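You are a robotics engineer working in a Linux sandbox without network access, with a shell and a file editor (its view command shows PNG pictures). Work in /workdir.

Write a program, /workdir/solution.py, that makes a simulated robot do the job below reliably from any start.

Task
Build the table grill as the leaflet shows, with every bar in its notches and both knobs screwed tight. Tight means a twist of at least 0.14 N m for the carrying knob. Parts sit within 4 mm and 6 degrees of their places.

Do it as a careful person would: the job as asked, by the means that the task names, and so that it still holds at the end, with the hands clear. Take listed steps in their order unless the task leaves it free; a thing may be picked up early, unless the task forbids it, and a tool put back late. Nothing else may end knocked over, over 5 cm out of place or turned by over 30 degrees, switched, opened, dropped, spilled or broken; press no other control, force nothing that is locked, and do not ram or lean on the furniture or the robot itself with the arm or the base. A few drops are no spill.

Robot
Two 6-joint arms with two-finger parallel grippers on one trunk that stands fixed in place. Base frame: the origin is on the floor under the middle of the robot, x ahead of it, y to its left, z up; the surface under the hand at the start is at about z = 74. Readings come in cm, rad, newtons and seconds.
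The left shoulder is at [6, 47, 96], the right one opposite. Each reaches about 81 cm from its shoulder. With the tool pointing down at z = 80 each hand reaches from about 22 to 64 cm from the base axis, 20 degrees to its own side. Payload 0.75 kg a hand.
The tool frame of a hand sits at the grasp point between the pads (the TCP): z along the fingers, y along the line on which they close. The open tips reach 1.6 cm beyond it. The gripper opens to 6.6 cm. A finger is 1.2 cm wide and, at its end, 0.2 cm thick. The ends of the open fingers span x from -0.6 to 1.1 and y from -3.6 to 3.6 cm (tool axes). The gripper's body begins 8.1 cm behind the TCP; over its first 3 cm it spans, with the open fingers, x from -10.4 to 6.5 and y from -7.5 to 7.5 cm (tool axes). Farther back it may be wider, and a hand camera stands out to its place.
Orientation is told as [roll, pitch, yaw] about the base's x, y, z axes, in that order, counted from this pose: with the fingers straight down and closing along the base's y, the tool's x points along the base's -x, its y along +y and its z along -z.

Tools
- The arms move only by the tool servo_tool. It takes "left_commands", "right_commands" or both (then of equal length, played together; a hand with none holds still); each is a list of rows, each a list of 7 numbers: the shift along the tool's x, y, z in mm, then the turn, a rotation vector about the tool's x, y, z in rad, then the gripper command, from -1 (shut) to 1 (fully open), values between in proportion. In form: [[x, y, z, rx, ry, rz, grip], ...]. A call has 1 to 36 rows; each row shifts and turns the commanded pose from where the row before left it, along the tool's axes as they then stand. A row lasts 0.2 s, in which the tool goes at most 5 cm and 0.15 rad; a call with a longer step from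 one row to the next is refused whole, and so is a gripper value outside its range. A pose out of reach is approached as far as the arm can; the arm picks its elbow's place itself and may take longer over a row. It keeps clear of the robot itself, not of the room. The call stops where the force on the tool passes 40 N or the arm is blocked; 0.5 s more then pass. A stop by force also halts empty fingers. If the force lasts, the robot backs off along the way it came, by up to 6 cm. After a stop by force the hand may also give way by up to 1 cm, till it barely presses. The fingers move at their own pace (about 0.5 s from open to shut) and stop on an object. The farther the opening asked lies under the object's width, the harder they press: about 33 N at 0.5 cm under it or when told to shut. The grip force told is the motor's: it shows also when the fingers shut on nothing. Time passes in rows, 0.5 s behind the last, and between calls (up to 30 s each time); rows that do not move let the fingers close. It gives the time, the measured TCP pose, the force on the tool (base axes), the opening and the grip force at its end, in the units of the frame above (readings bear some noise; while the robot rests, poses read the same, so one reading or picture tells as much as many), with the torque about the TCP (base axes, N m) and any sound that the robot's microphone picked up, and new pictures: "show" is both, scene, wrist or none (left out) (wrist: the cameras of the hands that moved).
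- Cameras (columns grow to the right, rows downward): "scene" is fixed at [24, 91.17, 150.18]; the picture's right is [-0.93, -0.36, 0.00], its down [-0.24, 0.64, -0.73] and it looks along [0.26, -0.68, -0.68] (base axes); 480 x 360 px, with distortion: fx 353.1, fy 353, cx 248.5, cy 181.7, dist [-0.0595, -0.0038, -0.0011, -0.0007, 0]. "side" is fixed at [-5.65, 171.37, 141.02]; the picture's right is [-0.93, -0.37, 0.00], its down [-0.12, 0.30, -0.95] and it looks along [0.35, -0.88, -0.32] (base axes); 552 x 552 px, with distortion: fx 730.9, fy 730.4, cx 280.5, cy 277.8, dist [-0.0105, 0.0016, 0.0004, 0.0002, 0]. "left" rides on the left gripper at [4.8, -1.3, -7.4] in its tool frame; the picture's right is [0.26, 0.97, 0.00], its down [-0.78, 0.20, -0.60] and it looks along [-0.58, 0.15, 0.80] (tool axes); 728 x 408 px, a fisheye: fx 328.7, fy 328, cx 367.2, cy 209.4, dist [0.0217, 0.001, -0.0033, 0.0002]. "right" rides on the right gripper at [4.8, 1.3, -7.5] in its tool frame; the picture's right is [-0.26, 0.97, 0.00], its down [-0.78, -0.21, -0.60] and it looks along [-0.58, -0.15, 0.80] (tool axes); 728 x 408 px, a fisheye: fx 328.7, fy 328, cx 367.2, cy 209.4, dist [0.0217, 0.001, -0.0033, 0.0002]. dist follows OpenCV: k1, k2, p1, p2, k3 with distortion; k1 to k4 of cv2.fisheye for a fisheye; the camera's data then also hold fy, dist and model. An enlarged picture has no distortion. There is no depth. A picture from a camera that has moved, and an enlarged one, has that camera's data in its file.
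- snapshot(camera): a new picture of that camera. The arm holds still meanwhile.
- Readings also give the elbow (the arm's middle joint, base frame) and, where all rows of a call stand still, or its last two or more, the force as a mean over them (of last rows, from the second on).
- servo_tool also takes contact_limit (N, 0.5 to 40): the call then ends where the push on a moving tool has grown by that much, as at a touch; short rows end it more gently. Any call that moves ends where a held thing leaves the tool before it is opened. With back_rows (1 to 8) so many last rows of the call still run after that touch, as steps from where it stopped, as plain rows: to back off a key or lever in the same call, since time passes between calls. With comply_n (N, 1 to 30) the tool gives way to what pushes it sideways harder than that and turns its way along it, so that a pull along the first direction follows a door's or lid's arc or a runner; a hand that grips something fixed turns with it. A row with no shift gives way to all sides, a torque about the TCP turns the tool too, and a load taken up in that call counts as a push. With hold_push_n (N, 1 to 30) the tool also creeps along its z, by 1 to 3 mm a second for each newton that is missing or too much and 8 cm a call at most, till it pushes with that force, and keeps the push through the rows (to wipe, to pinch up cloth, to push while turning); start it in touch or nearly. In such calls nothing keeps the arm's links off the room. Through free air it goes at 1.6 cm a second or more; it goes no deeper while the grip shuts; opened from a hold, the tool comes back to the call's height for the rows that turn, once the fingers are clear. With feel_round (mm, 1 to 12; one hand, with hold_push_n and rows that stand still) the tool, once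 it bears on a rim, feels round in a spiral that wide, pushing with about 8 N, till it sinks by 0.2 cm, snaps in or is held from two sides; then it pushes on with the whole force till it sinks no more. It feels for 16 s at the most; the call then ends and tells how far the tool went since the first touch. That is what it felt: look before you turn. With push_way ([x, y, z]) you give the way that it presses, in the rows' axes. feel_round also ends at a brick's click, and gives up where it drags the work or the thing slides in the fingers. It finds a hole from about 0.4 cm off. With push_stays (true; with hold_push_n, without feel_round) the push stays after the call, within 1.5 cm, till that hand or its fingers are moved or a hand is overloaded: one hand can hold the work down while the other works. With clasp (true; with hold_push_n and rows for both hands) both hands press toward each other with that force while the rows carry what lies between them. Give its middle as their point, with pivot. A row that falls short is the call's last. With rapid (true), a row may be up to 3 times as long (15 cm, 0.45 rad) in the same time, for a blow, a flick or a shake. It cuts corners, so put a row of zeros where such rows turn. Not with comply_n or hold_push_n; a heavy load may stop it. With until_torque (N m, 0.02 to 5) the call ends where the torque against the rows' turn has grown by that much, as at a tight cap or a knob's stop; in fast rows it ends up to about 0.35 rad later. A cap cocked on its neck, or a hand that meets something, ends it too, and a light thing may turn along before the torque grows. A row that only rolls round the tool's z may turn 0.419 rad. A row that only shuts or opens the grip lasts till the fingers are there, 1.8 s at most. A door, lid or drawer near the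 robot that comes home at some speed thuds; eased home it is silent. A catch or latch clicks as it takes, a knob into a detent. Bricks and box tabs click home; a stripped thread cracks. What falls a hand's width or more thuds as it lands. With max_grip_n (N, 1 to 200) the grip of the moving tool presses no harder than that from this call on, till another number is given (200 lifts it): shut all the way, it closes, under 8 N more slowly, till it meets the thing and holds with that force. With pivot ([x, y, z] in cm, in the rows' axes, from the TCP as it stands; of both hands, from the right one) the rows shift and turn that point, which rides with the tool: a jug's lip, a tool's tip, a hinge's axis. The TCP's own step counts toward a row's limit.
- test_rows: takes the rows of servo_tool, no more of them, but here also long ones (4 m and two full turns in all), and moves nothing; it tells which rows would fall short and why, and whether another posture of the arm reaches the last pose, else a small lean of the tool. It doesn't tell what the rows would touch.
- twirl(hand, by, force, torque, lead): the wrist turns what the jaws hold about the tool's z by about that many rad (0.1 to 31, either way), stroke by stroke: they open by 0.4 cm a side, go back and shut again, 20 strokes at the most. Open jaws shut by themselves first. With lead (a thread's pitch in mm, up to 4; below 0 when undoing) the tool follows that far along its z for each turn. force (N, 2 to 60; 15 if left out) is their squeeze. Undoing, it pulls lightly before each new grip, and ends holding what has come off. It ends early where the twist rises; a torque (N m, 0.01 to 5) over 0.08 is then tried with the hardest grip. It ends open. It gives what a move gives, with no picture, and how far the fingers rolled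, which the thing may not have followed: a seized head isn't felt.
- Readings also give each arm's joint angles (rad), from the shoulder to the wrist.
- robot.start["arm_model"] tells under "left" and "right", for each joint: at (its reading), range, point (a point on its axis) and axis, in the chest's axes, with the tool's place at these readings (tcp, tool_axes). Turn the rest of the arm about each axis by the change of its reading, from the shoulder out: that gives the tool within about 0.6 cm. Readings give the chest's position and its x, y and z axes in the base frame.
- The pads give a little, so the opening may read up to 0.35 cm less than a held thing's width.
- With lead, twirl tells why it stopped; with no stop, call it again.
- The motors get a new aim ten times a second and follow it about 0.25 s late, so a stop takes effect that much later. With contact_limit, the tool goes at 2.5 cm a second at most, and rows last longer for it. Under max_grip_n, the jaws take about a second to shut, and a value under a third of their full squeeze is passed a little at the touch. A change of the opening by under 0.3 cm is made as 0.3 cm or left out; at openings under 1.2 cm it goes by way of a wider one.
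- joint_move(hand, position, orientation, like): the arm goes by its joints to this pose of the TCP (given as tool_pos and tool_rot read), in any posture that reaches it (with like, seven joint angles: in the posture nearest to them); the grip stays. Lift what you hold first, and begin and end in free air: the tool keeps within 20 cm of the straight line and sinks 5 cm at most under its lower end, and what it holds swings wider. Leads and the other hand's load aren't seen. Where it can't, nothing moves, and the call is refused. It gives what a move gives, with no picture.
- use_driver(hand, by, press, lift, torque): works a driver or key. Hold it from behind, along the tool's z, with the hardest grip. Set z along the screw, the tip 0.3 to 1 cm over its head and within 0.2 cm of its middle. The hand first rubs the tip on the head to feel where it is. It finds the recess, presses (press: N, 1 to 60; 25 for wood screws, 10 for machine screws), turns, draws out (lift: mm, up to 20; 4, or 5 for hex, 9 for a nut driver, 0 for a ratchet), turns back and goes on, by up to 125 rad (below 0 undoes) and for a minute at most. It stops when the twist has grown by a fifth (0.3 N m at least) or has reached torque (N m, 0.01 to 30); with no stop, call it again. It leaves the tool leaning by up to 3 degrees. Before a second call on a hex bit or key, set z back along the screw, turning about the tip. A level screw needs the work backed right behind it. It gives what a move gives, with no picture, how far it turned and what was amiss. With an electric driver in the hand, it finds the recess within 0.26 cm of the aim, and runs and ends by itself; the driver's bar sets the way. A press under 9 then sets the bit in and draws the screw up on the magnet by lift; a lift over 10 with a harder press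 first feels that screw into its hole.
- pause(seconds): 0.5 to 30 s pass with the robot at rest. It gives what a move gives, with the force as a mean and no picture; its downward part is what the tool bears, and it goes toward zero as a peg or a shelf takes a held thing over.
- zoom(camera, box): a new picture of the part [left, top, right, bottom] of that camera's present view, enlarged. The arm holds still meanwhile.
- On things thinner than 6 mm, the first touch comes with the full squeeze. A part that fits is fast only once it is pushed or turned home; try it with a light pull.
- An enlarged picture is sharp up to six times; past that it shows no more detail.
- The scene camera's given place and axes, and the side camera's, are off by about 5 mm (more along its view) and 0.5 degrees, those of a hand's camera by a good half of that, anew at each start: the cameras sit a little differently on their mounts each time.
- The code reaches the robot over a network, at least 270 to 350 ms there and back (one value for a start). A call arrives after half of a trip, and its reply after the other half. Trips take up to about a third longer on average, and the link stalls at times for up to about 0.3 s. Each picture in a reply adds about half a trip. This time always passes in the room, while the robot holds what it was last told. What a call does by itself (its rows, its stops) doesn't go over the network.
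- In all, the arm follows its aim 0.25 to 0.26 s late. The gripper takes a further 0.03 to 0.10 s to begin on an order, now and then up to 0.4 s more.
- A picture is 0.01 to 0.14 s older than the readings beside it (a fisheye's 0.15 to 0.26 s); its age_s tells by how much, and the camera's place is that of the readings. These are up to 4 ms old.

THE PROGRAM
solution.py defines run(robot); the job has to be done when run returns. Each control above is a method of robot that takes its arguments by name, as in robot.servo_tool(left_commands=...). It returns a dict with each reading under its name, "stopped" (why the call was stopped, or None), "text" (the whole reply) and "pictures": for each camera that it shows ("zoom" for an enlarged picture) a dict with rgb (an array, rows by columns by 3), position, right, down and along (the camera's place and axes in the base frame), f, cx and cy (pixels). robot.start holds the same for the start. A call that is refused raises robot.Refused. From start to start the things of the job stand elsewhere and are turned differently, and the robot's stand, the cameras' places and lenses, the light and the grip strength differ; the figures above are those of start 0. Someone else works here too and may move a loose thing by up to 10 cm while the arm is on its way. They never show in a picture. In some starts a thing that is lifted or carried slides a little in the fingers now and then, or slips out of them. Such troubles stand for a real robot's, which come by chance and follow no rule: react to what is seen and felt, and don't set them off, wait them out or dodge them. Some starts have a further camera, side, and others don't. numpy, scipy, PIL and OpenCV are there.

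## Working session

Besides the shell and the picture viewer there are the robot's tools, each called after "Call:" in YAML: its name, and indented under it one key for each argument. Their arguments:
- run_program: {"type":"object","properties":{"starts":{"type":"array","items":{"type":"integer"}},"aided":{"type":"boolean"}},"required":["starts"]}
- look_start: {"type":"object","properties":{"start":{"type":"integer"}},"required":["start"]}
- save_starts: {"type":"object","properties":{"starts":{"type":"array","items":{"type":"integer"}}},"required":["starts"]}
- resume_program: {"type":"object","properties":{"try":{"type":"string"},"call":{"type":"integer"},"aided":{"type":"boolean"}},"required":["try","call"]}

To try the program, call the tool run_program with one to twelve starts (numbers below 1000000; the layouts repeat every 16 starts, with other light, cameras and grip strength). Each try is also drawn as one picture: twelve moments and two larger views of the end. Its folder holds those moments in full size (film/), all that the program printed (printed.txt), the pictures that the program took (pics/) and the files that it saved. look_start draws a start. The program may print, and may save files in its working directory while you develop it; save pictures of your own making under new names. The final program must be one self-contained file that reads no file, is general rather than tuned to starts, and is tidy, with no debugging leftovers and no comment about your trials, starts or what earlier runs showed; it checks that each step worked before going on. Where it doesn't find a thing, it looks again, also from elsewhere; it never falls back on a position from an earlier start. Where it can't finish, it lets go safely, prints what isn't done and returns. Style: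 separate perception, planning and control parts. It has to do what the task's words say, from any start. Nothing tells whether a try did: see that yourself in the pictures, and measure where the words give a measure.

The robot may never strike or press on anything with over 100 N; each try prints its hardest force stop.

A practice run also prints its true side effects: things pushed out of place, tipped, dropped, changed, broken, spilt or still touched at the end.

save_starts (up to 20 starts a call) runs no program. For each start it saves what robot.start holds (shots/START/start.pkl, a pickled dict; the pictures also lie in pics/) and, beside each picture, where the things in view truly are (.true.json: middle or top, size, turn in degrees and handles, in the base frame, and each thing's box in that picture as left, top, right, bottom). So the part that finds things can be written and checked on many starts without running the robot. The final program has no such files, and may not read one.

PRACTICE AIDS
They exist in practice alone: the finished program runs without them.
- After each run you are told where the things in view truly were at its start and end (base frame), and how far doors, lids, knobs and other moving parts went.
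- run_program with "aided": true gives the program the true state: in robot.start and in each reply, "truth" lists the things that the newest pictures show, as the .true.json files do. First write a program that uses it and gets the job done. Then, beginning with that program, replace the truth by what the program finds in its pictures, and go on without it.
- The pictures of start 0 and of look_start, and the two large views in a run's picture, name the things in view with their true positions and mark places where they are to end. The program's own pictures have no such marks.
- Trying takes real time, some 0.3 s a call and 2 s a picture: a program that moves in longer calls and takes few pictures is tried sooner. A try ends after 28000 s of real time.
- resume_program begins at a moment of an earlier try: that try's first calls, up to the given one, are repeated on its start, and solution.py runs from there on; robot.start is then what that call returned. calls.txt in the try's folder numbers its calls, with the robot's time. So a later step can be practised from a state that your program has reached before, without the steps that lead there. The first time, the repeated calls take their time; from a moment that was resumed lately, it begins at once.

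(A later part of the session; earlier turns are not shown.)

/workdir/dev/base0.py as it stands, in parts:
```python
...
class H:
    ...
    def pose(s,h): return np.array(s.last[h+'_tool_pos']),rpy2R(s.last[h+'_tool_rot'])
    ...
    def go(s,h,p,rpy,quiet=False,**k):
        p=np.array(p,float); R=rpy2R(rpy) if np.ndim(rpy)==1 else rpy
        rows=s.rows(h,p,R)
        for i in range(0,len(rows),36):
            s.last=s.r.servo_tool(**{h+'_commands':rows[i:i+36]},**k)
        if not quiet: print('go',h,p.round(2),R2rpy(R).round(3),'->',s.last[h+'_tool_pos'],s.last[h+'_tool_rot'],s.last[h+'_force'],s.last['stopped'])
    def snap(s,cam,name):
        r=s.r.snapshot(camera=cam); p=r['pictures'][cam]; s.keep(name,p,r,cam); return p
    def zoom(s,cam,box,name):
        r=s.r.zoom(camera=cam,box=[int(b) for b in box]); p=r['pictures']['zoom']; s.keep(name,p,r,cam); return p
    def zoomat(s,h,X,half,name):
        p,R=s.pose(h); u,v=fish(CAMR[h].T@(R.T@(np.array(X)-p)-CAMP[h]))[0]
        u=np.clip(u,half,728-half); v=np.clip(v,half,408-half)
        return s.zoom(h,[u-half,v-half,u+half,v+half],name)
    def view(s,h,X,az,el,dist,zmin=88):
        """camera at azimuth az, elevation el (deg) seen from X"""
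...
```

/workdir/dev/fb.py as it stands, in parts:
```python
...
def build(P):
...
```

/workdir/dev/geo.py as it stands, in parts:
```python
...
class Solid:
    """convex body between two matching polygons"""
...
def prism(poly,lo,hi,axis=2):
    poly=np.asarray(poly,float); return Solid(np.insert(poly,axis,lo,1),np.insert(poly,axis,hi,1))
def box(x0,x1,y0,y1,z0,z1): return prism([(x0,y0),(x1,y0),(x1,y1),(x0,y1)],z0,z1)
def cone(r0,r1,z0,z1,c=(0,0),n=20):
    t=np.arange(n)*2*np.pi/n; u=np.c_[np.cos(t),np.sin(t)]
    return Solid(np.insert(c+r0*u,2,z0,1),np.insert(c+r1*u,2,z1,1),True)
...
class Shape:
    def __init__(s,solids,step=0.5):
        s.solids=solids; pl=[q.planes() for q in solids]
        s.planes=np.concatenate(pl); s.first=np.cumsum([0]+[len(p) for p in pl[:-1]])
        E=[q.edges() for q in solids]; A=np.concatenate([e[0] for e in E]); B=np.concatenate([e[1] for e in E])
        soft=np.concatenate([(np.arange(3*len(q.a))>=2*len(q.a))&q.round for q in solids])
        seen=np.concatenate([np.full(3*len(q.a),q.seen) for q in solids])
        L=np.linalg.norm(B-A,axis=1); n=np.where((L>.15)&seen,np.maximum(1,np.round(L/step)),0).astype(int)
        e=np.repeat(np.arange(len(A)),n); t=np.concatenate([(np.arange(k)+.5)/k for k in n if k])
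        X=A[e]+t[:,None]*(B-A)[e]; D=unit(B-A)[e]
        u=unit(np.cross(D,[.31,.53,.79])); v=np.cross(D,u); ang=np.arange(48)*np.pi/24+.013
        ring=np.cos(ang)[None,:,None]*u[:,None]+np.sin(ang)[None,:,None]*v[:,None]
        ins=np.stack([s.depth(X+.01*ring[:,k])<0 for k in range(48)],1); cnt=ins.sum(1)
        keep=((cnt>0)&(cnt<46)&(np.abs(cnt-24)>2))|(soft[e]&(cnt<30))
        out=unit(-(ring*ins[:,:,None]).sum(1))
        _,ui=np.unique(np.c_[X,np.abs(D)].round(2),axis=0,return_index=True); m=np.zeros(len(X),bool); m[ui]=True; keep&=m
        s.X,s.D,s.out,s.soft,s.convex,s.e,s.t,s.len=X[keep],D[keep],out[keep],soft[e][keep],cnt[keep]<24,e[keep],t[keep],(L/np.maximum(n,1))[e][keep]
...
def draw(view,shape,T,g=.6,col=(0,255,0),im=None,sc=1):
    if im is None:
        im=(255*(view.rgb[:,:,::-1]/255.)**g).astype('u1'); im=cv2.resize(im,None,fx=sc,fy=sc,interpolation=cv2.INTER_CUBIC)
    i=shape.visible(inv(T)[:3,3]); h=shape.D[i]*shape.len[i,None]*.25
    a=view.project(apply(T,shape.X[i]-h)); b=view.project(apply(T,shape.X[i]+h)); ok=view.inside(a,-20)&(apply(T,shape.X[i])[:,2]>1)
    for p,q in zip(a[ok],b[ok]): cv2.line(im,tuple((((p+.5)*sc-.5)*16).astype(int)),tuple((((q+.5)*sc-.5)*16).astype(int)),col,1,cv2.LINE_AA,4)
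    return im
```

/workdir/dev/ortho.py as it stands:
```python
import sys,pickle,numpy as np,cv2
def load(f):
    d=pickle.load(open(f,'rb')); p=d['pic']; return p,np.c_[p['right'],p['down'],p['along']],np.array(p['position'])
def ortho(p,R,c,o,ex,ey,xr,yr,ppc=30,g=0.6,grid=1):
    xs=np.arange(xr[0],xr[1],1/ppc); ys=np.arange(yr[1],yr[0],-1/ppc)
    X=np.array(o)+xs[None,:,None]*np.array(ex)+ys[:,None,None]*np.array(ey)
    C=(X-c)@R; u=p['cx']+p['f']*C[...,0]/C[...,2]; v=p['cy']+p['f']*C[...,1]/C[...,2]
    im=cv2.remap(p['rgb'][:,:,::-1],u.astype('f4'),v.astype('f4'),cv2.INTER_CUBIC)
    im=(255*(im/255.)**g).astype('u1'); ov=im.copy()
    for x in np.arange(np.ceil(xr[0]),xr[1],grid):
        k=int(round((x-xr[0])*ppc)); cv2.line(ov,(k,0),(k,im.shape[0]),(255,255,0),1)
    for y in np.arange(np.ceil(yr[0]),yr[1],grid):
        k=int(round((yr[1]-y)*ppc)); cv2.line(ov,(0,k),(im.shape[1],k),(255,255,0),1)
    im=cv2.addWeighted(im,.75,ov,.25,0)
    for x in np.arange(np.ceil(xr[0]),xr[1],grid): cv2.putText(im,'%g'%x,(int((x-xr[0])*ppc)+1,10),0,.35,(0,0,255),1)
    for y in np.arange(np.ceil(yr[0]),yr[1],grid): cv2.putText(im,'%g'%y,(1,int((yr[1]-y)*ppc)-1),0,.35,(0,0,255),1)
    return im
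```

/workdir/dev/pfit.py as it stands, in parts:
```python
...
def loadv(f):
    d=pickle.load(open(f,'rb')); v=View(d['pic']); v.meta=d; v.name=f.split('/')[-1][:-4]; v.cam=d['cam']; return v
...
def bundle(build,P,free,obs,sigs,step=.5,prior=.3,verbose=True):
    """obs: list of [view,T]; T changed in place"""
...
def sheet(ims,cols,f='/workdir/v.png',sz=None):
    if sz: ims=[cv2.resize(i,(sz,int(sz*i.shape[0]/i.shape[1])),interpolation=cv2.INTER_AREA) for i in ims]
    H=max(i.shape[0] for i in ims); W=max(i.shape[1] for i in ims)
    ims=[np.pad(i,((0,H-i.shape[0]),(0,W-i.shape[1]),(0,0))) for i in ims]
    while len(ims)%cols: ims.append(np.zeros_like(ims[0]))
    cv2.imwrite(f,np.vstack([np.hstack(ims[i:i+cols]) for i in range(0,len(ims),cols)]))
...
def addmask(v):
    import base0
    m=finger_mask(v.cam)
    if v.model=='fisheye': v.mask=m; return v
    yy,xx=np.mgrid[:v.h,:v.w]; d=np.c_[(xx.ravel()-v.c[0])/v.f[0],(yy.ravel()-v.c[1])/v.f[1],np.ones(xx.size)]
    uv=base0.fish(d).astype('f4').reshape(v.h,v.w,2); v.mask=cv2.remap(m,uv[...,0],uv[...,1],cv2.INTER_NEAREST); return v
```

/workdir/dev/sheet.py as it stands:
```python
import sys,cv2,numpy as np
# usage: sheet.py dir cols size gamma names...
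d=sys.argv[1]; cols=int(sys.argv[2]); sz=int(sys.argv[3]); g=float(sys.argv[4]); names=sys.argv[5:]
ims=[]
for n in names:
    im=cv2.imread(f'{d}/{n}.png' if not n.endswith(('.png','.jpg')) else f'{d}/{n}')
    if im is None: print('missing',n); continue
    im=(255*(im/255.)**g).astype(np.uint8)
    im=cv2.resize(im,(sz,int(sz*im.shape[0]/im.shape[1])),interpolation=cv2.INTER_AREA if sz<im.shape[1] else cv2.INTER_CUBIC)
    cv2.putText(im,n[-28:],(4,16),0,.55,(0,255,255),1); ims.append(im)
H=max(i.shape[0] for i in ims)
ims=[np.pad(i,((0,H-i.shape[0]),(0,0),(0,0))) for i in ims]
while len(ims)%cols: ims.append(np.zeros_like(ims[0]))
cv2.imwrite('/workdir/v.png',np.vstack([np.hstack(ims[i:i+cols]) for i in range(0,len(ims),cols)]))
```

View /workdir/v.png

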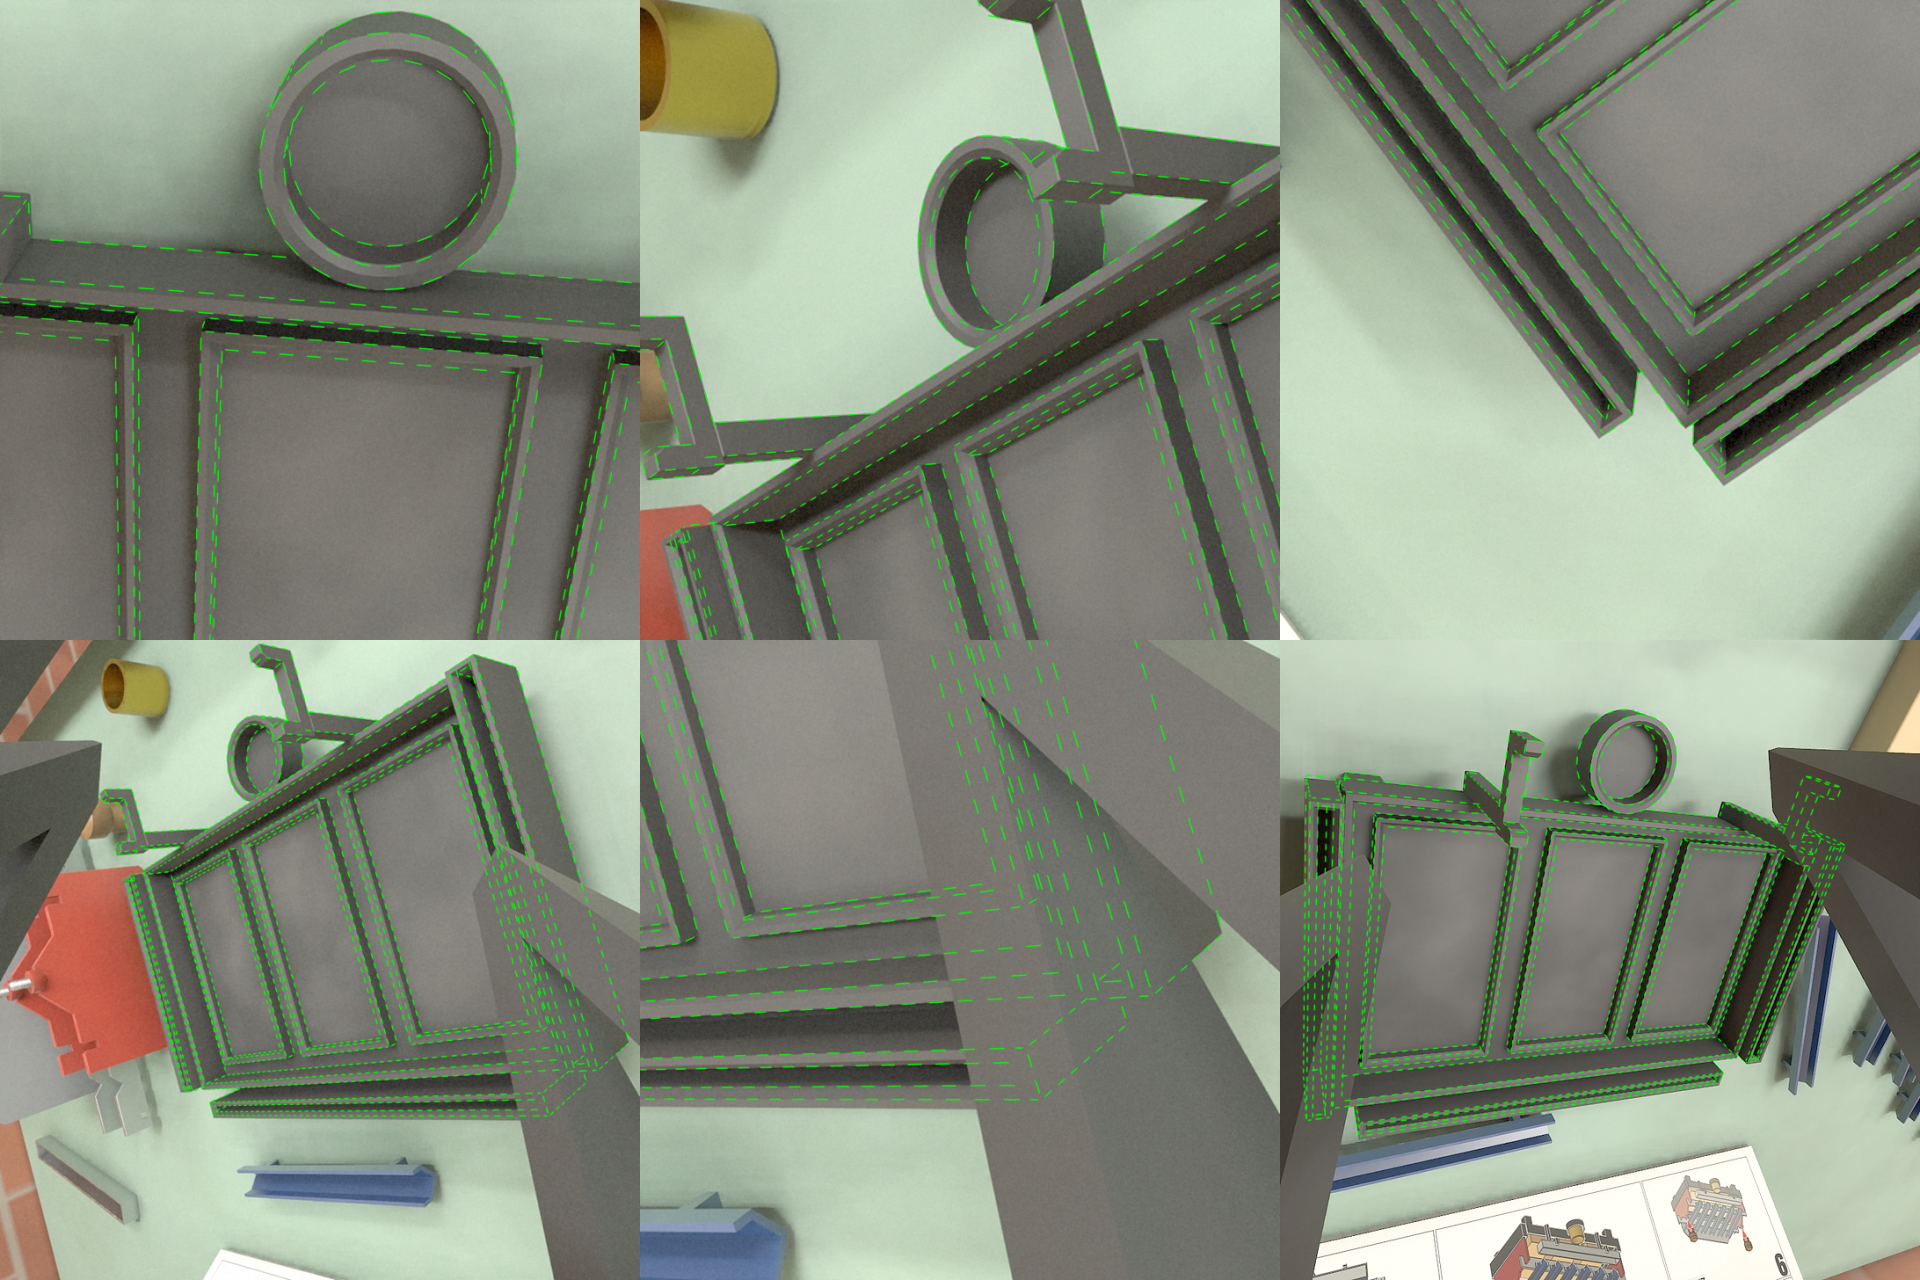

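```bash
cd /workdir/dev; cat > t.py <<'EOF'
from fb import *
P,Ts=pickle.load(open('fb_T4.pkl','rb')); S=Shape(build(P)); Ts=dict(Ts)
ims=[]
for n,b in [('L0b',(300,380,580,580)),('L3b',(150,360,430,560))]:
    v=loadv(f'/workdir/runs/005_start3/{n}.pkl')
    im=draw(v,S,Ts[n],sc=3,col=(0,0,255)); ims.append(im[b[1]*3:b[3]*3,b[0]*3:b[2]*3])
sheet(ims,2)
EOF
python3 t.py
```

```text
(no output)
```

View /workdir/v.png

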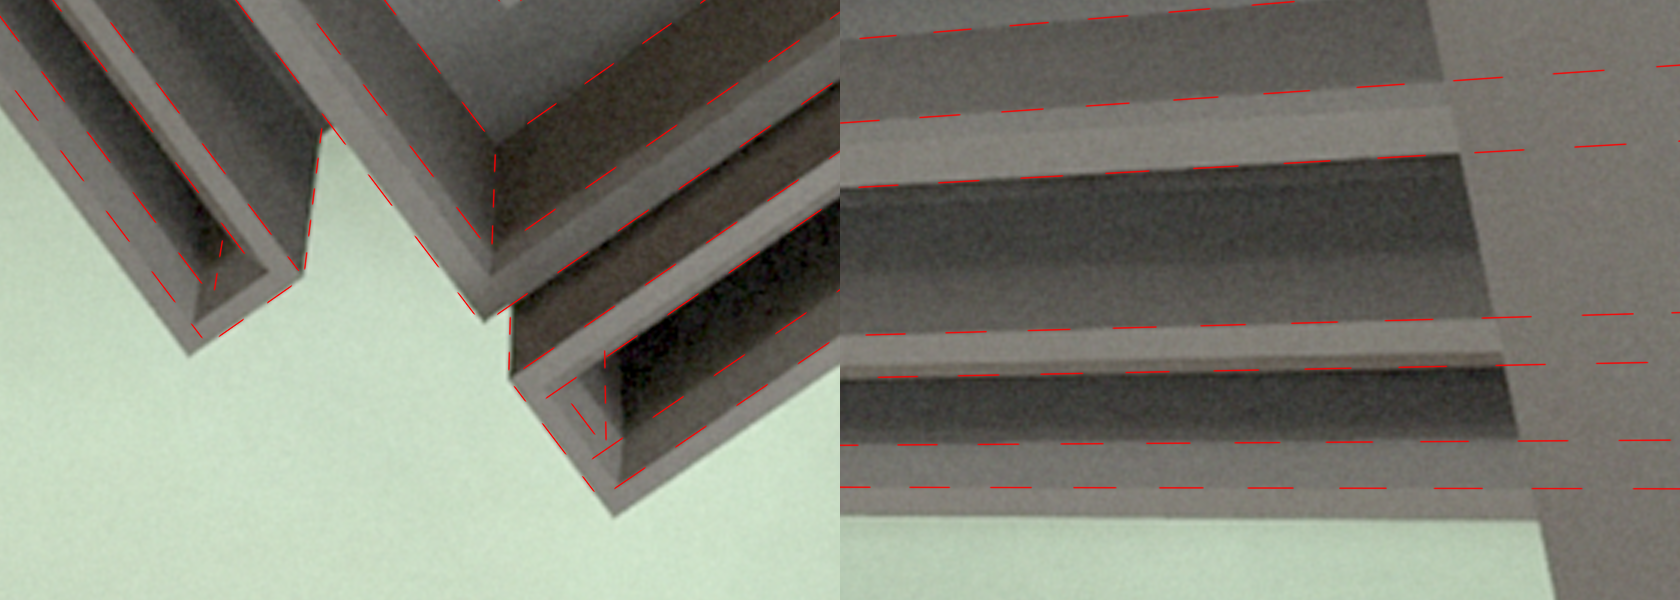

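```bash
cd /workdir/dev; cat >> geo.py <<'EOF'
def socket(cx,cy,hx,hy,t,z0,z1,cw,ch):
    """four walls round an opening of half sizes hx, hy with a lead-in cw wide and ch high"""
    out=[]
    for s in (-1,1):
        cut=lambda c,h:[(c+s*h,z0),(c+s*(h+t),z0),(c+s*(h+t),z1),(c+s*(h+cw),z1),(c+s*h,z1-ch)]
        out+=[prism(cut(cx,hx),cy-hy-t,cy+hy+t,1),prism(cut(cy,hy),cx-hx-t,cx+hx+t,0)]
    return out
def ring(ri,ro,z0,z1,cw,ch,c=(0,0),n=20):
    cut=np.array([(ri,z0),(ro,z0),(ro,z1),(ri+cw,z1),(ri,z1-ch)])
    at=lambda a:np.c_[c[0]+cut[:,0]*np.cos(a),c[1]+cut[:,0]*np.sin(a),cut[:,1]]
    return [Solid(at(2*np.pi*i/n),at(2*np.pi*(i+1)/n),'lathe') for i in range(n)]
EOF
python3 - <<'EOF'
s=open('geo.py').read()
s=s.replace("soft=np.concatenate([(np.arange(3*len(q.a))>=2*len(q.a))&q.round for q in solids])","soft=np.concatenate([(np.arange(3*len(q.a))<2*len(q.a)) if q.round=='lathe' else (np.arange(3*len(q.a))>=2*len(q.a))&q.round for q in solids])")
open('geo.py','w').write(s)
EOF
cat > fb5.py <<'EOF'
from pfit import *
P,Ts=pickle.load(open('fb_T4.pkl','rb'))
P.update(bx=11.1,by=6.7,wt=.35,wcw=.15,wch=.2,zw=3.9,z0=1.9,ex=12.1,eh=.24,ey=6.55,et=.35,ecw=.2,ech=.3,ez=4.6,ez0=1.6,
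 ky=8.1,kh=.15,kx=10.1,kt=.35,kcw=.2,kch=.3,kz=4.5,kz0=1.6,px=2.68,py=5.58,pt=.32,pcw=.17,pch=.25,ri=1.67,rcw=.2,rch=.25)
for k in ('ew','kw'): P.pop(k)
def build(P):
    g=type('P',(),P); S=[box(-g.bx-g.wt,g.bx+g.wt,-g.by-g.wt,g.by+g.wt,g.z0,g.zf)]+socket(0,0,g.bx,g.by,g.wt,g.zf,g.zw,g.wcw,g.wch)
    for s in (-1,1):
        S+=socket(s*g.ex,0,g.eh,g.ey,g.et,g.ez0,g.ez,g.ecw,g.ech)
        x=s*g.hx
        S+=[box(x-g.hw,x+g.hw,g.hy0,g.hy1,g.z0,g.hz-g.ht),box(x-g.hw,x+g.hw,g.hy2,g.hby,g.hz-g.ht,g.hz),box(x-g.hw,x+g.hw,g.hy2,g.hy2+g.hfw,g.hz,g.hf),box(x-g.hw,x+g.hw,g.hby-g.hbw,g.hby,g.hz,g.hb)]
        for t in (-1,1): S.append(box(s*g.fx-g.fw,s*g.fx+g.fw,t*g.fy-g.fw,t*g.fy+g.fw,0,g.z0))
    S+=socket(0,g.ky,g.kx,g.kh,g.kt,g.kz0,g.kz,g.kcw,g.kch)
    for k in (-1,0,1): S+=socket(k*g.pp,0,g.px,g.py,g.pt,g.zf,g.pz,g.pcw,g.pch)
    S+=ring(g.ri,g.ro,g.rf,g.rz,g.rcw,g.rch,(0,g.ry))+[cone(g.ro,g.ro,g.rz0,g.rf,(0,g.ry))]
    return S
if __name__=='__main__':
    obs=[[addmask(loadv(f'/workdir/runs/005_start3/{n}.pkl')),T] for n,T in Ts]
    free=[k for k in P if k not in ('pp','zf')]
    P=bundle(build,P,free,obs,[2,2,2,2,1.5,1.5,1.5,1.2,1.2,1,1])
    S=Shape(build(P))
    pickle.dump((P,[(v.name,T) for v,T in obs]),open('fb_T5.pkl','wb'))
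    ims=[]
    for j,b in [(11,(300,380,580,580)),(13,(150,360,430,560)),(10,(230,60,510,260)),(9,(290,140,570,340))]:
        im=draw(obs[j][0],S,obs[j][1],sc=3,col=(0,0,255)); ims.append(im[b[1]*3:b[3]*3,b[0]*3:b[2]*3])
    sheet(ims,2)
EOF
python3 fb5.py
```

```text
bx=11.093(0.003) by=6.693(0.002) wt=0.308(0.002) z0=1.885(0.012) zw=3.998(0.004) ex=12.047(0.003) et=0.354(0.006) ey=6.492(0.007) ez=4.795(0.004) ez0=1.794(0.020) kx=10.040(0.008) ky=8.142(0.004) kt=0.301(0.003) kz=4.401(0.007) kz0=0.942(0.040) px=2.671(0.001) py=5.569(0.002) pt=0.314(0.002) pz=2.791(0.003) ry=-9.096(0.003) ro=2.065(0.003) ri=1.675(0.003) rz=3.190(0.006) rz0=1.798(0.018) rf=2.199(0.011) hx=6.498(0.003) hw=0.297(0.002) hy0=-7.776(0.004) hy1=-7.024(0.005) hz=6.969(0.009) ht=0.563(0.010) hy2=-10.186(0.007) hb=7.977(0.017) hf=7.966(0.021) hbw=0.510(0.009) hfw=0.507(0.011) hby=-6.815(0.006) fx=10.382(0.017) fy=6.127(0.025) fw=0.674(0.018) wcw=0.076(0.002) wch=0.128(0.005) eh=0.201(0.005) ecw=0.188(0.006) ech=0.435(0.011) kh=0.182(0.003) kcw=0.140(0.004) kch=0.243(0.006) pcw=0.153(0.002) pch=0.222(0.004) rcw=0.154(0.004) rch=0.153(0.008)
inliers [0.85, 0.76, 0.81, 0.81, 0.82, 0.9, 0.88, 0.89, 0.86, 0.85, 0.96, 0.93, 0.95, 1.0]
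```

View /workdir/v.png

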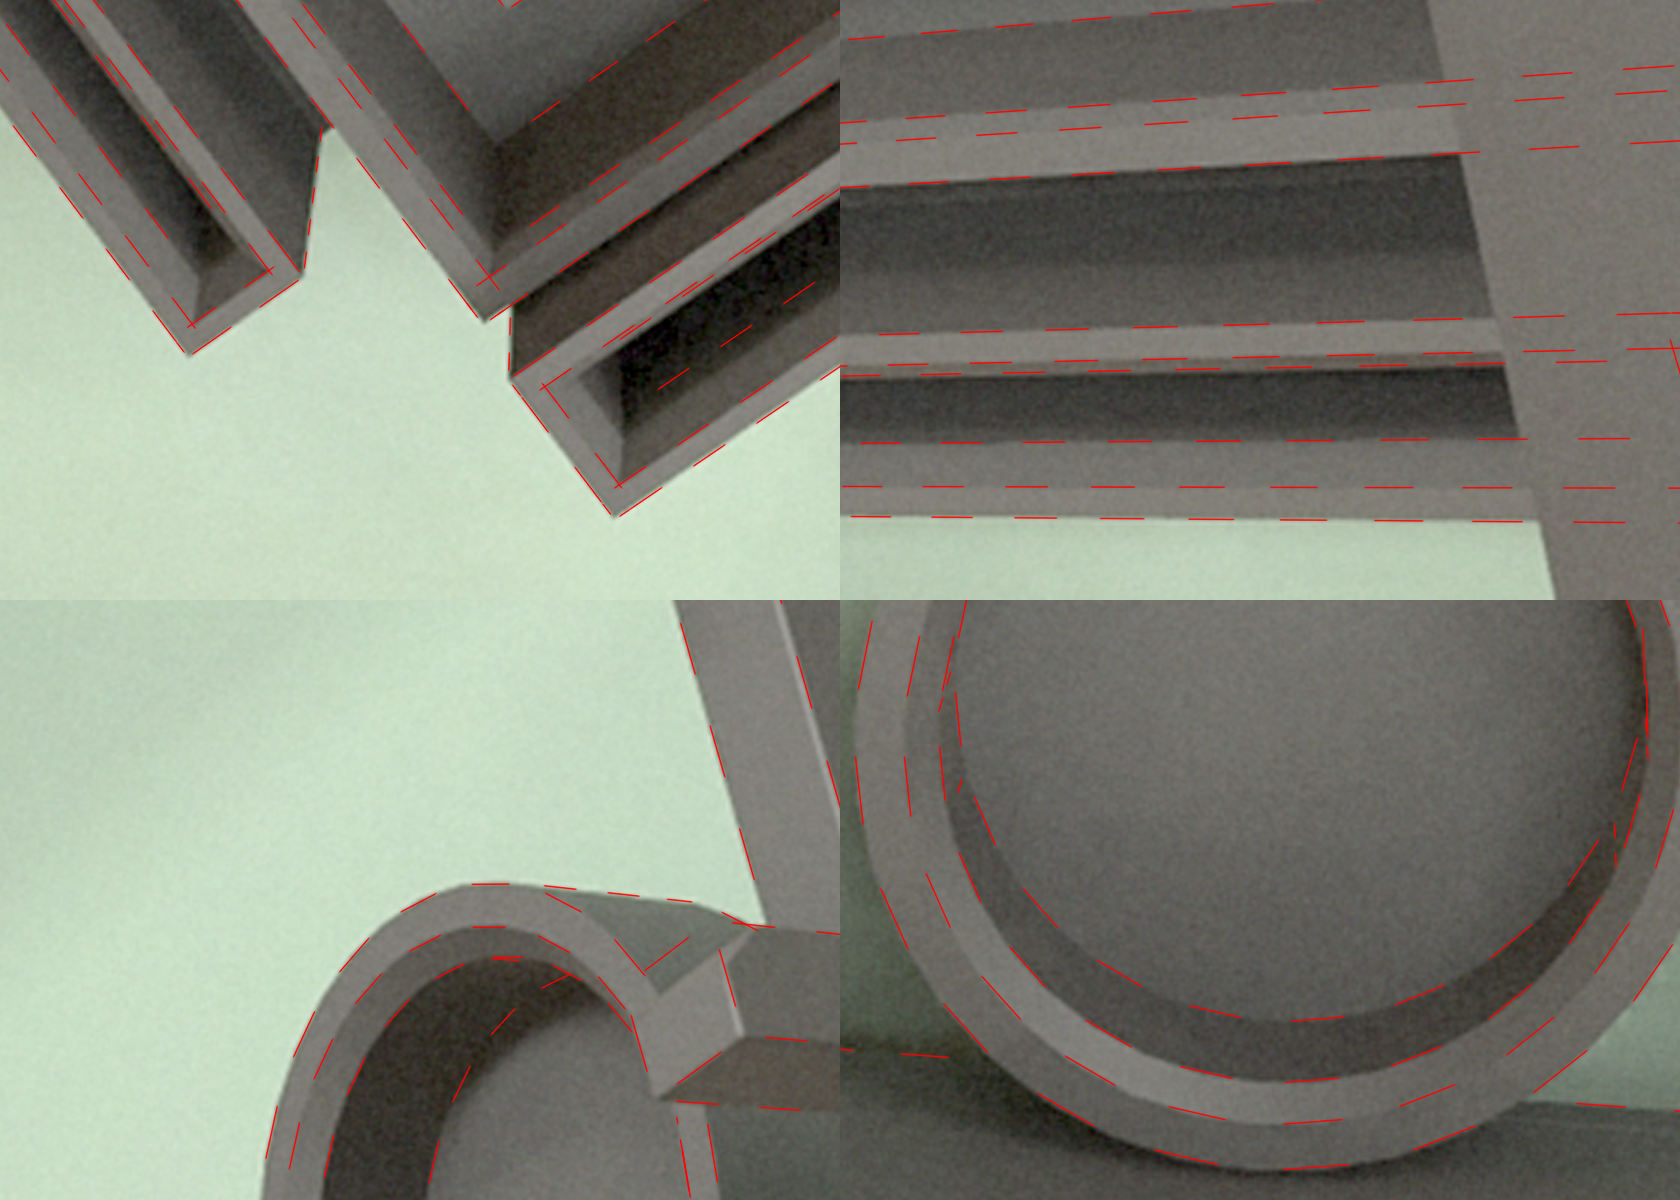

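```bash
cd /workdir/dev; cat > t.py <<'EOF'
from ortho import *
from pfit import sheet
D='/workdir/runs/006_start3/'
X,Y,Z=np.eye(3)
ims=[ortho(*load(D+'F0.pkl'),[40,-18.3,75],X,Z,(-10,8),(-2,13),50),
ortho(*load(D+'P0.pkl'),[40,-35.4,75],X,Z,(-13,13),(-3,14),36),
ortho(*load(D+'B1.pkl'),[57.7,46.4,74],X,Z,(-10,8),(-3,4),50),
ortho(*load(D+'G1.pkl'),[59.2-1.1,-45.5,74],[.242,.970,0],Z,(-13,13),(-4,6),36)]
sheet(ims,2)
EOF
python3 t.py; cp ../v.png ../v2.png; python3 sheet.py ../runs/006_start3 3 600 0.7 G2 H0 K0
```

```text
(no output)
```

View /workdir/v2.png

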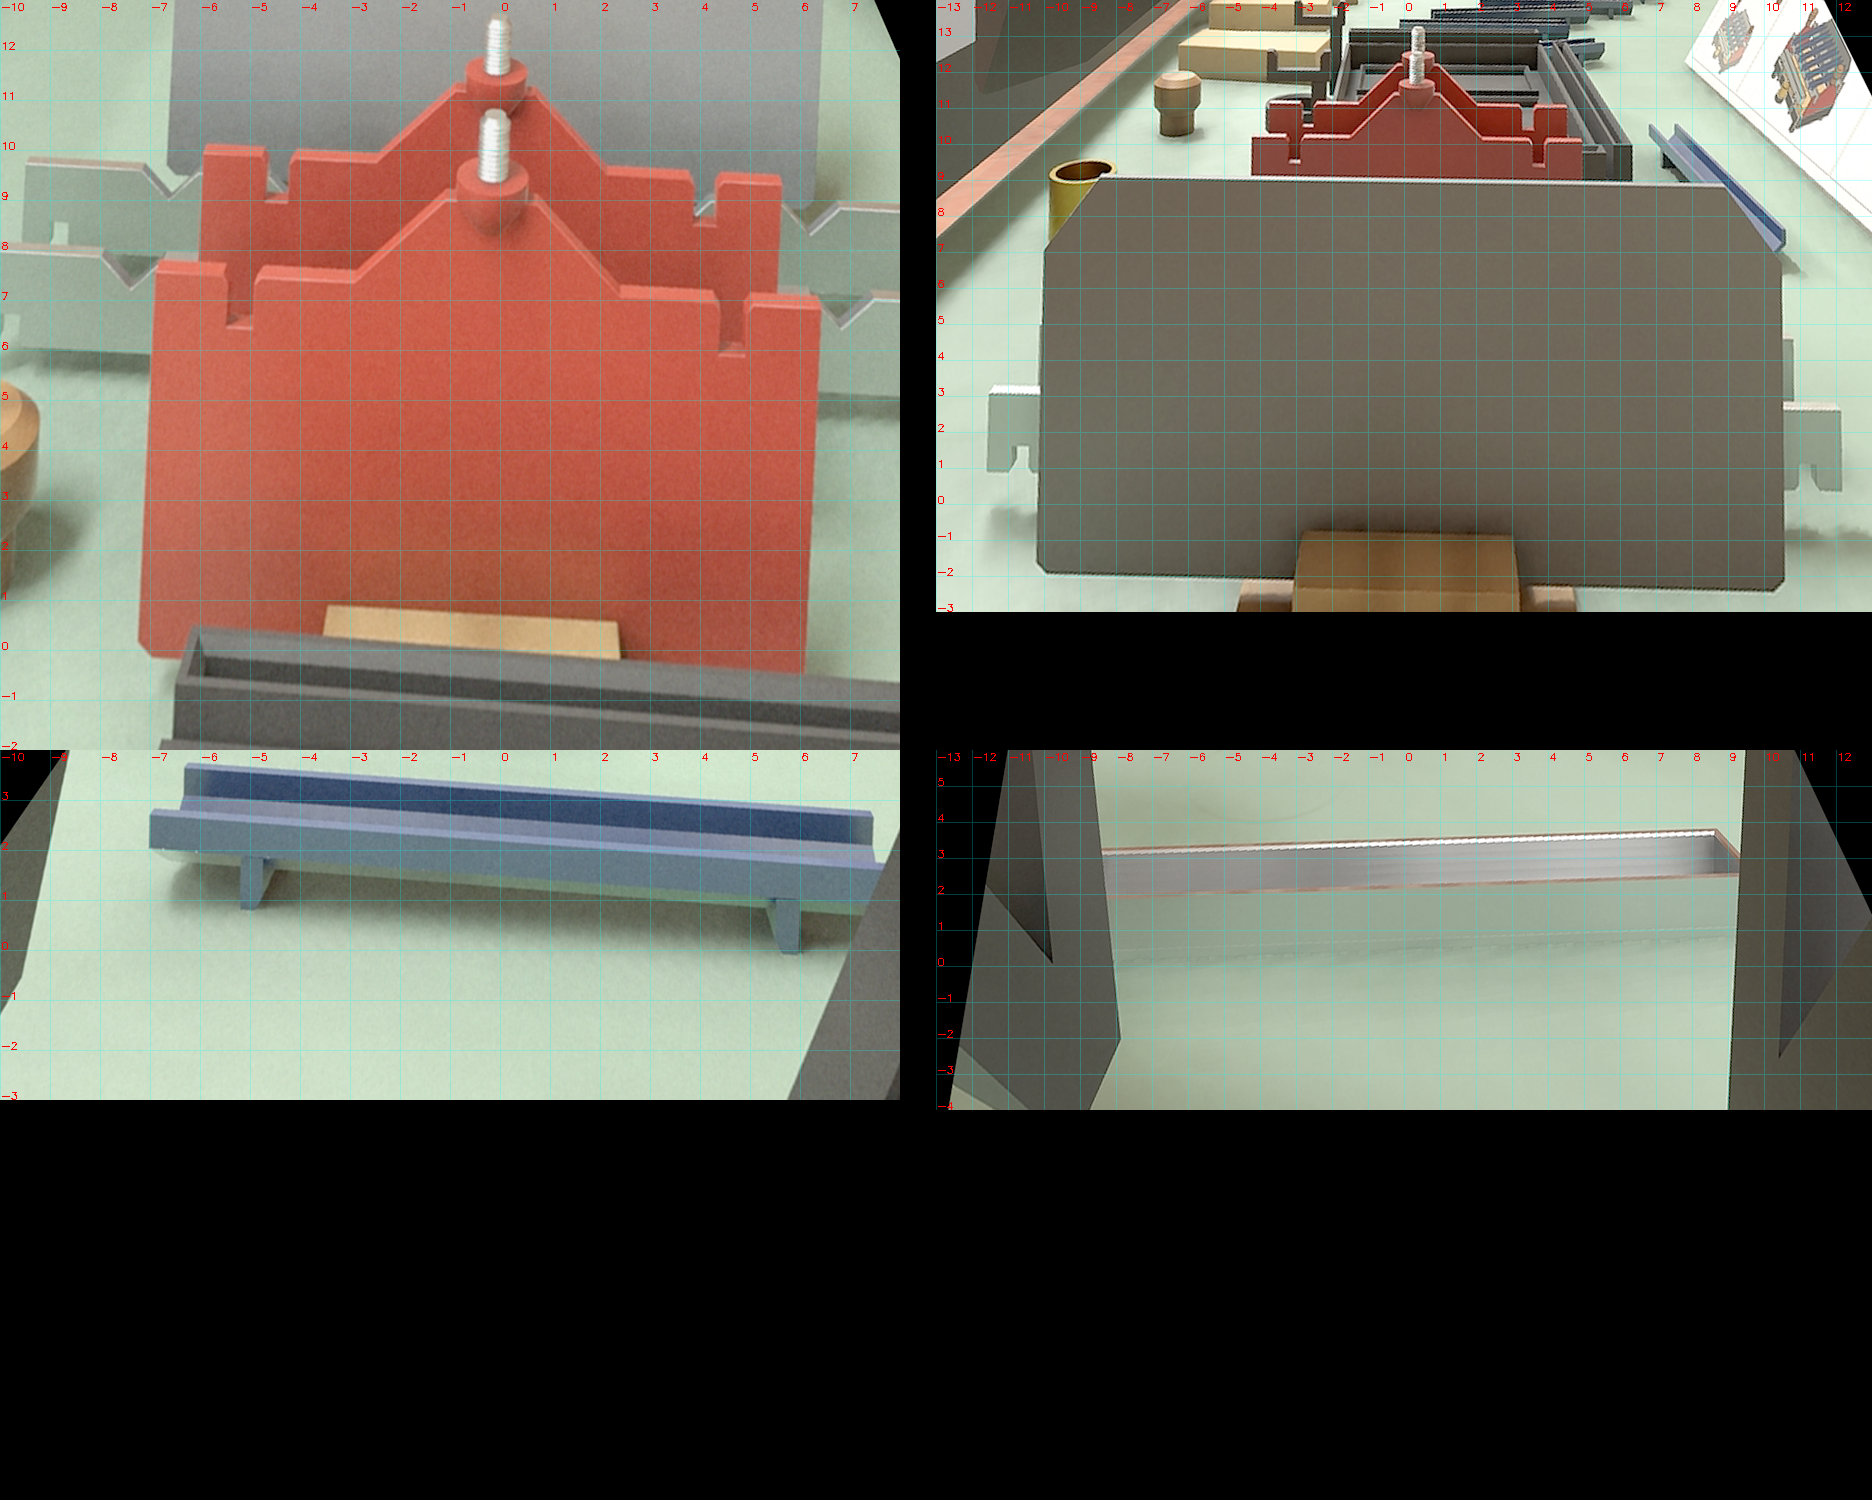

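View /workdir/v.png

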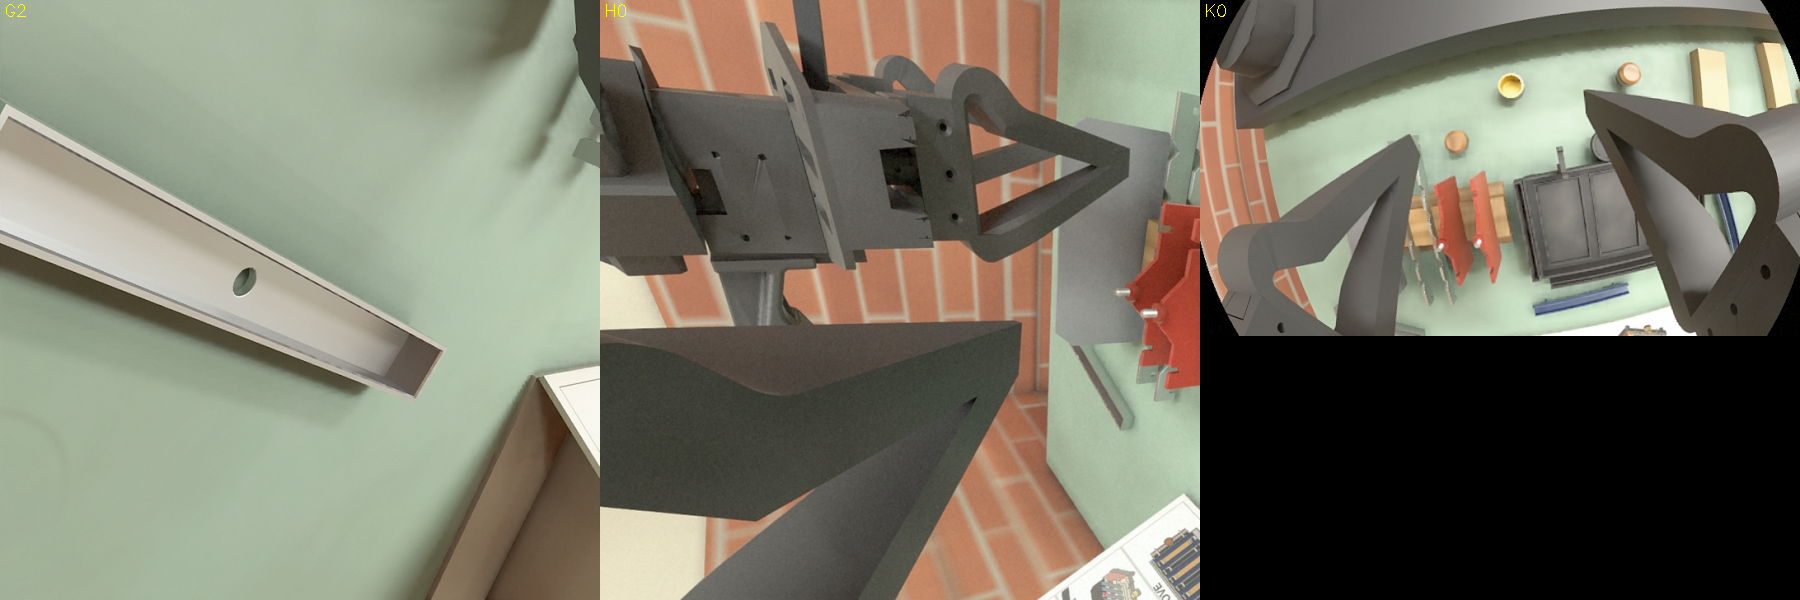

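```bash
cd /workdir
cat dev/base0.py > solution.py; cat >> solution.py <<'EOF'
def run(robot):
    h=H(robot); t0=time.time()
    h.go('right',[25,-45,108],[0,0,0])
    X=np.array([42.5,-1.7,77])
    h.view('left',X,160,65,26); print('t',time.time()-t0)
    def step(d,name,n=1,hold=0):
        p0,R=h.pose('left')
        row=[float(v) for v in R.T@np.array(d)/n]+[0,0,0,1]
        h.last=robot.servo_tool(left_commands=[row]*n+[[0,0,0,0,0,0,1]]*hold)
        p1,R1=h.pose('left'); print(name,d,'moved mm',((p1-p0)*10).round(1),Rot.from_matrix(R1@R.T).as_rotvec().round(4),h.last['left_force'],h.last['left_joint angles'],h.last['clock'])
        h.snap('left',name)
    h.snap('left','S00'); print('t',time.time()-t0); h.zoom('left',[164,4,564,404],'Z00'); print('t',time.time()-t0)
    k=1
    for d in [[0,0,0]]*2+[[1,0,0]]*6+[[-1,0,0]]*8+[[0,1,0]]*5+[[0,0,-1]]*5+[[0,0,2]]*5+[[0,-5,0],[0,5,0],[0,-10,0],[0,10,0]]:
        step(d,'S%02d'%k); k+=1
    print('t',time.time()-t0)
    # fingers against the bare table
    for hand,sg in (('left',1),('right',-1)):
        h.go(hand,[30,50*sg,100],[0,0,0]); h.go(hand,[45,62*sg,84],[0,0.3,0])
        for g in (1,.4,-.2,-.8,-1):
            h.g[hand]=g; h.last=robot.servo_tool(**{hand+'_commands':[[0,0,0,0,0,0,g]]*3}); print(g,h.last[hand+'_finger_gap'])
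            h.snap(hand,'%sf%+.1f'%(hand[0],g)); h.zoom(hand,[214,60,514,360],'%sz%+.1f'%(hand[0],g))
        h.g[hand]=1; h.go(hand,[30,50*sg,100],[0,0,0])
    h.go('right',[30,-12,98],[0,0,0]); h.go('left',[33,18,100],[-1.0,0,0]); h.zoomat('left',[30,-12,106],110,'H1')
    h.go('right',[30,-12,98],[0,0,1.57]); h.zoomat('left',[30,-12,106],110,'H2')
    print('t',time.time()-t0)
EOF
```

```text
(no output)
```

Call:
run_program:
  starts: [3]

```text
start 3: the program ran to its end; ended at 123 s after 116 calls; force stops 0; side effects: none; picture: runs/007_start3/film.png
truly, at the start (base frame, cm): grill firebox middle [40.6, -1.7, 78.1], turned -89.0 degrees; fire brick middle [28.8, 47.0, 75.3], turned -161.0 degrees; fire brick middle [25.5, 33.0, 75.3], turned 91.0 degrees; fire brick middle [26.9, 16.7, 75.3], turned -99.0 degrees; end frame middle [40.0, -18.5, 80.4], turned 0.0 degrees; notched bearer middle [40.0, -27.1, 76.2], turned 0.0 degrees; end frame middle [40.0, -22.8, 80.4], turned 0.0 degrees; notched bearer middle [40.0, -31.1, 76.2], turned 0.0 degrees; grill bar middle [53.0, 37.9, 75.0], turned -90.0 degrees; grill bar middle [57.7, 45.5, 75.0], turned 92.0 degrees; grill bar middle [48.1, 32.6, 75.0], turned -80.0 degrees; grill bar middle [45.3, 27.1, 75.0], turned -89.0 degrees; grill bar middle [55.6, -7.5, 75.0], turned -175.0 degrees; grill bar middle [47.5, 18.3, 75.0], turned 110.0 degrees; grease cup middle [23.3, -12.7, 75.6], turned 45.0 degrees; grease gutter middle [59.2, -45.5, 74.8], turned 76.0 degrees
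truly, at the end (base frame, cm): grill firebox middle [40.6, -1.7, 78.1], turned -89.0 degrees; fire brick middle [28.8, 47.0, 75.3], turned -161.0 degrees; fire brick middle [25.5, 33.0, 75.3], turned 91.0 degrees; fire brick middle [26.9, 16.7, 75.3], turned -99.0 degrees; end frame middle [40.0, -18.5, 80.4], turned 0.0 degrees; notched bearer middle [40.0, -27.1, 76.2], turned 0.0 degrees; end frame middle [40.0, -22.8, 80.4], turned 0.0 degrees; notched bearer middle [40.0, -31.1, 76.2], turned 0.0 degrees; grill bar middle [53.0, 37.9, 75.0], turned -90.0 degrees; grill bar middle [57.7, 45.5, 75.0], turned 92.0 degrees; grill bar middle [48.1, 32.6, 75.0], turned -80.0 degrees; grill bar middle [45.3, 27.1, 75.0], turned -89.0 degrees; grill bar middle [55.6, -7.5, 75.0], turned -175.0 degrees; grill bar middle [47.5, 18.3, 75.0], turned 110.0 degrees; grease cup middle [23.3, -12.7, 75.6], turned 45.0 degrees; grease gutter middle [59.2, -45.5, 74.8], turned 76.0 degrees
 ] [-0.     0.    -0.002] [2.8, -5.3, -0.1] [0.885, 0.757, 0.0, 0.967, 0.344, 1.442, 0.6] 48.4
S26 [0, 0, -1] moved mm [ 0.2 -0.3 -0.1] [-0.0021 -0.0005  0.0014] [4.2, -4.8, -0.1] [0.885, 0.757, 0.0, 0.967, 0.344, 1.438, 0.6] 50.1
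S27 [0, 0, 2] moved mm [ 0.1  0.5 -0.8] [0.0012 0.0007 0.0008] [3.8, -5.9, 0.1] [0.885, 0.757, 0.0, 0.97, 0.344, 1.438, 0.6] 51.9
S28 [0, 0, 2] moved mm [0.  0.  0.2] [0. 0. 0.] [4.5, -4.2, -0.7] [0.885, 0.757, 0.0, 0.97, 0.344, 1.438, 0.6] 53.6
S29 [0, 0, 2] moved mm [-0.8  0.4  0.6] [ 0.0048  0.0028 -0.0029] [-0.2, 0.0, -2.4] [0.885, 0.757, 0.0, 0.969, 0.344, 1.445, 0.6] 55.3
S30 [0, 0, 2] moved mm [-0.1  0.3  1. ] [0. 0. 0.] [0.3, 0.6, -1.9] [0.885, 0.757, 0.0, 0.967, 0.344, 1.449, 0.6] 56.9
S31 [0, 0, 2] moved mm [-0.1 -0.1  2.1] [0. 0. 0.] [0.8, -0.1, -1.3] [0.885, 0.754, 0.0, 0.963, 0.344, 1.452, 0.602] 58.6
S32 [0, -5, 0] moved mm [ 2.2 -3.9  9.4] [-0.0126 -0.009   0.0041] [-1.9, 1.6, -2.0] [0.887, 0.756, 0.0, 0.932, 0.344, 1.466, 0.613] 60.2
S33 [0, 5, 0] moved mm [-1.8  2.5 -5.1] [ 0.0092  0.0079 -0.0025] [4.6, -5.2, 0.6] [0.887, 0.754, 0.0, 0.949, 0.344, 1.463, 0.609] 62.0
S34 [0, -10, 0] moved mm [ 1.8 -7.8 14.5] [-0.0233 -0.0185  0.0007] [-3.5, 4.3, -1.0] [0.894, 0.756, 0.0, 0.901, 0.344, 1.478, 0.621] 63.7
S35 [0, 10, 0] moved mm [ -2.    8.5 -15.7] [0.0248 0.0202 0.0001] [5.2, -6.1, -0.4] [0.887, 0.754, 0.0, 0.955, 0.344, 1.461, 0.607] 65.3
t 51.03281807899475
go left [ 30.  50. 100.] [0. 0. 0.] -> [30.2, 49.9, 99.79] [-0.051, -0.007, -0.004] [3.3, 0.5, -0.4] None
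go left [45. 62. 84.] [0.  0.3 0. ] -> [44.8, 62.07, 84.85] [0.005, 0.281, 0.003] [-4.5, -1.8, -0.6] None
1 6.6
0.4 4.6
-0.2 2.6
-0.8 0.6
-1 0.0
go left [ 30.  50. 100.] [0. 0. 0.] -> [30.25, 50.27, 99.66] [0.004, 0.012, 0.004] [3.2, 0.3, 0.5] None
go right [ 30. -50. 100.] [0. 0. 0.] -> [29.9, -49.85, 100.51] [0.002, -0.014, -0.002] [0.7, 0.4, 2.1] None
go right [ 45. -62.  84.] [0.  0.3 0. ] -> [44.6, -61.88, 83.39] [0.007, 0.314, 0.002] [-3.7, 1.6, -0.1] None
1 6.6
0.4 4.6
-0.2 2.6
-0.8 0.6
-1 0.0
go right [ 30. -50. 100.] [0. 0. 0.] -> [30.44, -50.33, 99.71] [-0.009, 0.005, 0.003] [3.5, -0.6, 0.8] None
go right [ 30. -12.  98.] [0. 0. 0.] -> [29.71, -12.23, 98.01] [-0.012, -0.009, -0.005] [-2.2, -3.6, -0.5] None
go left [ 33.  18. 100.] [-1.  0.  0.] -> [32.71, 18.23, 100.21] [-0.986, -0.018, -0.003] [-1.7, 0.9, 0.4] None
go right [ 30. -12.  98.] [0.   0.   1.57] -> [29.78, -11.96, 98.02] [0.003, 0.0, 1.571] [-2.0, -4.2, 0.1] None
t 89.87669324874878
```

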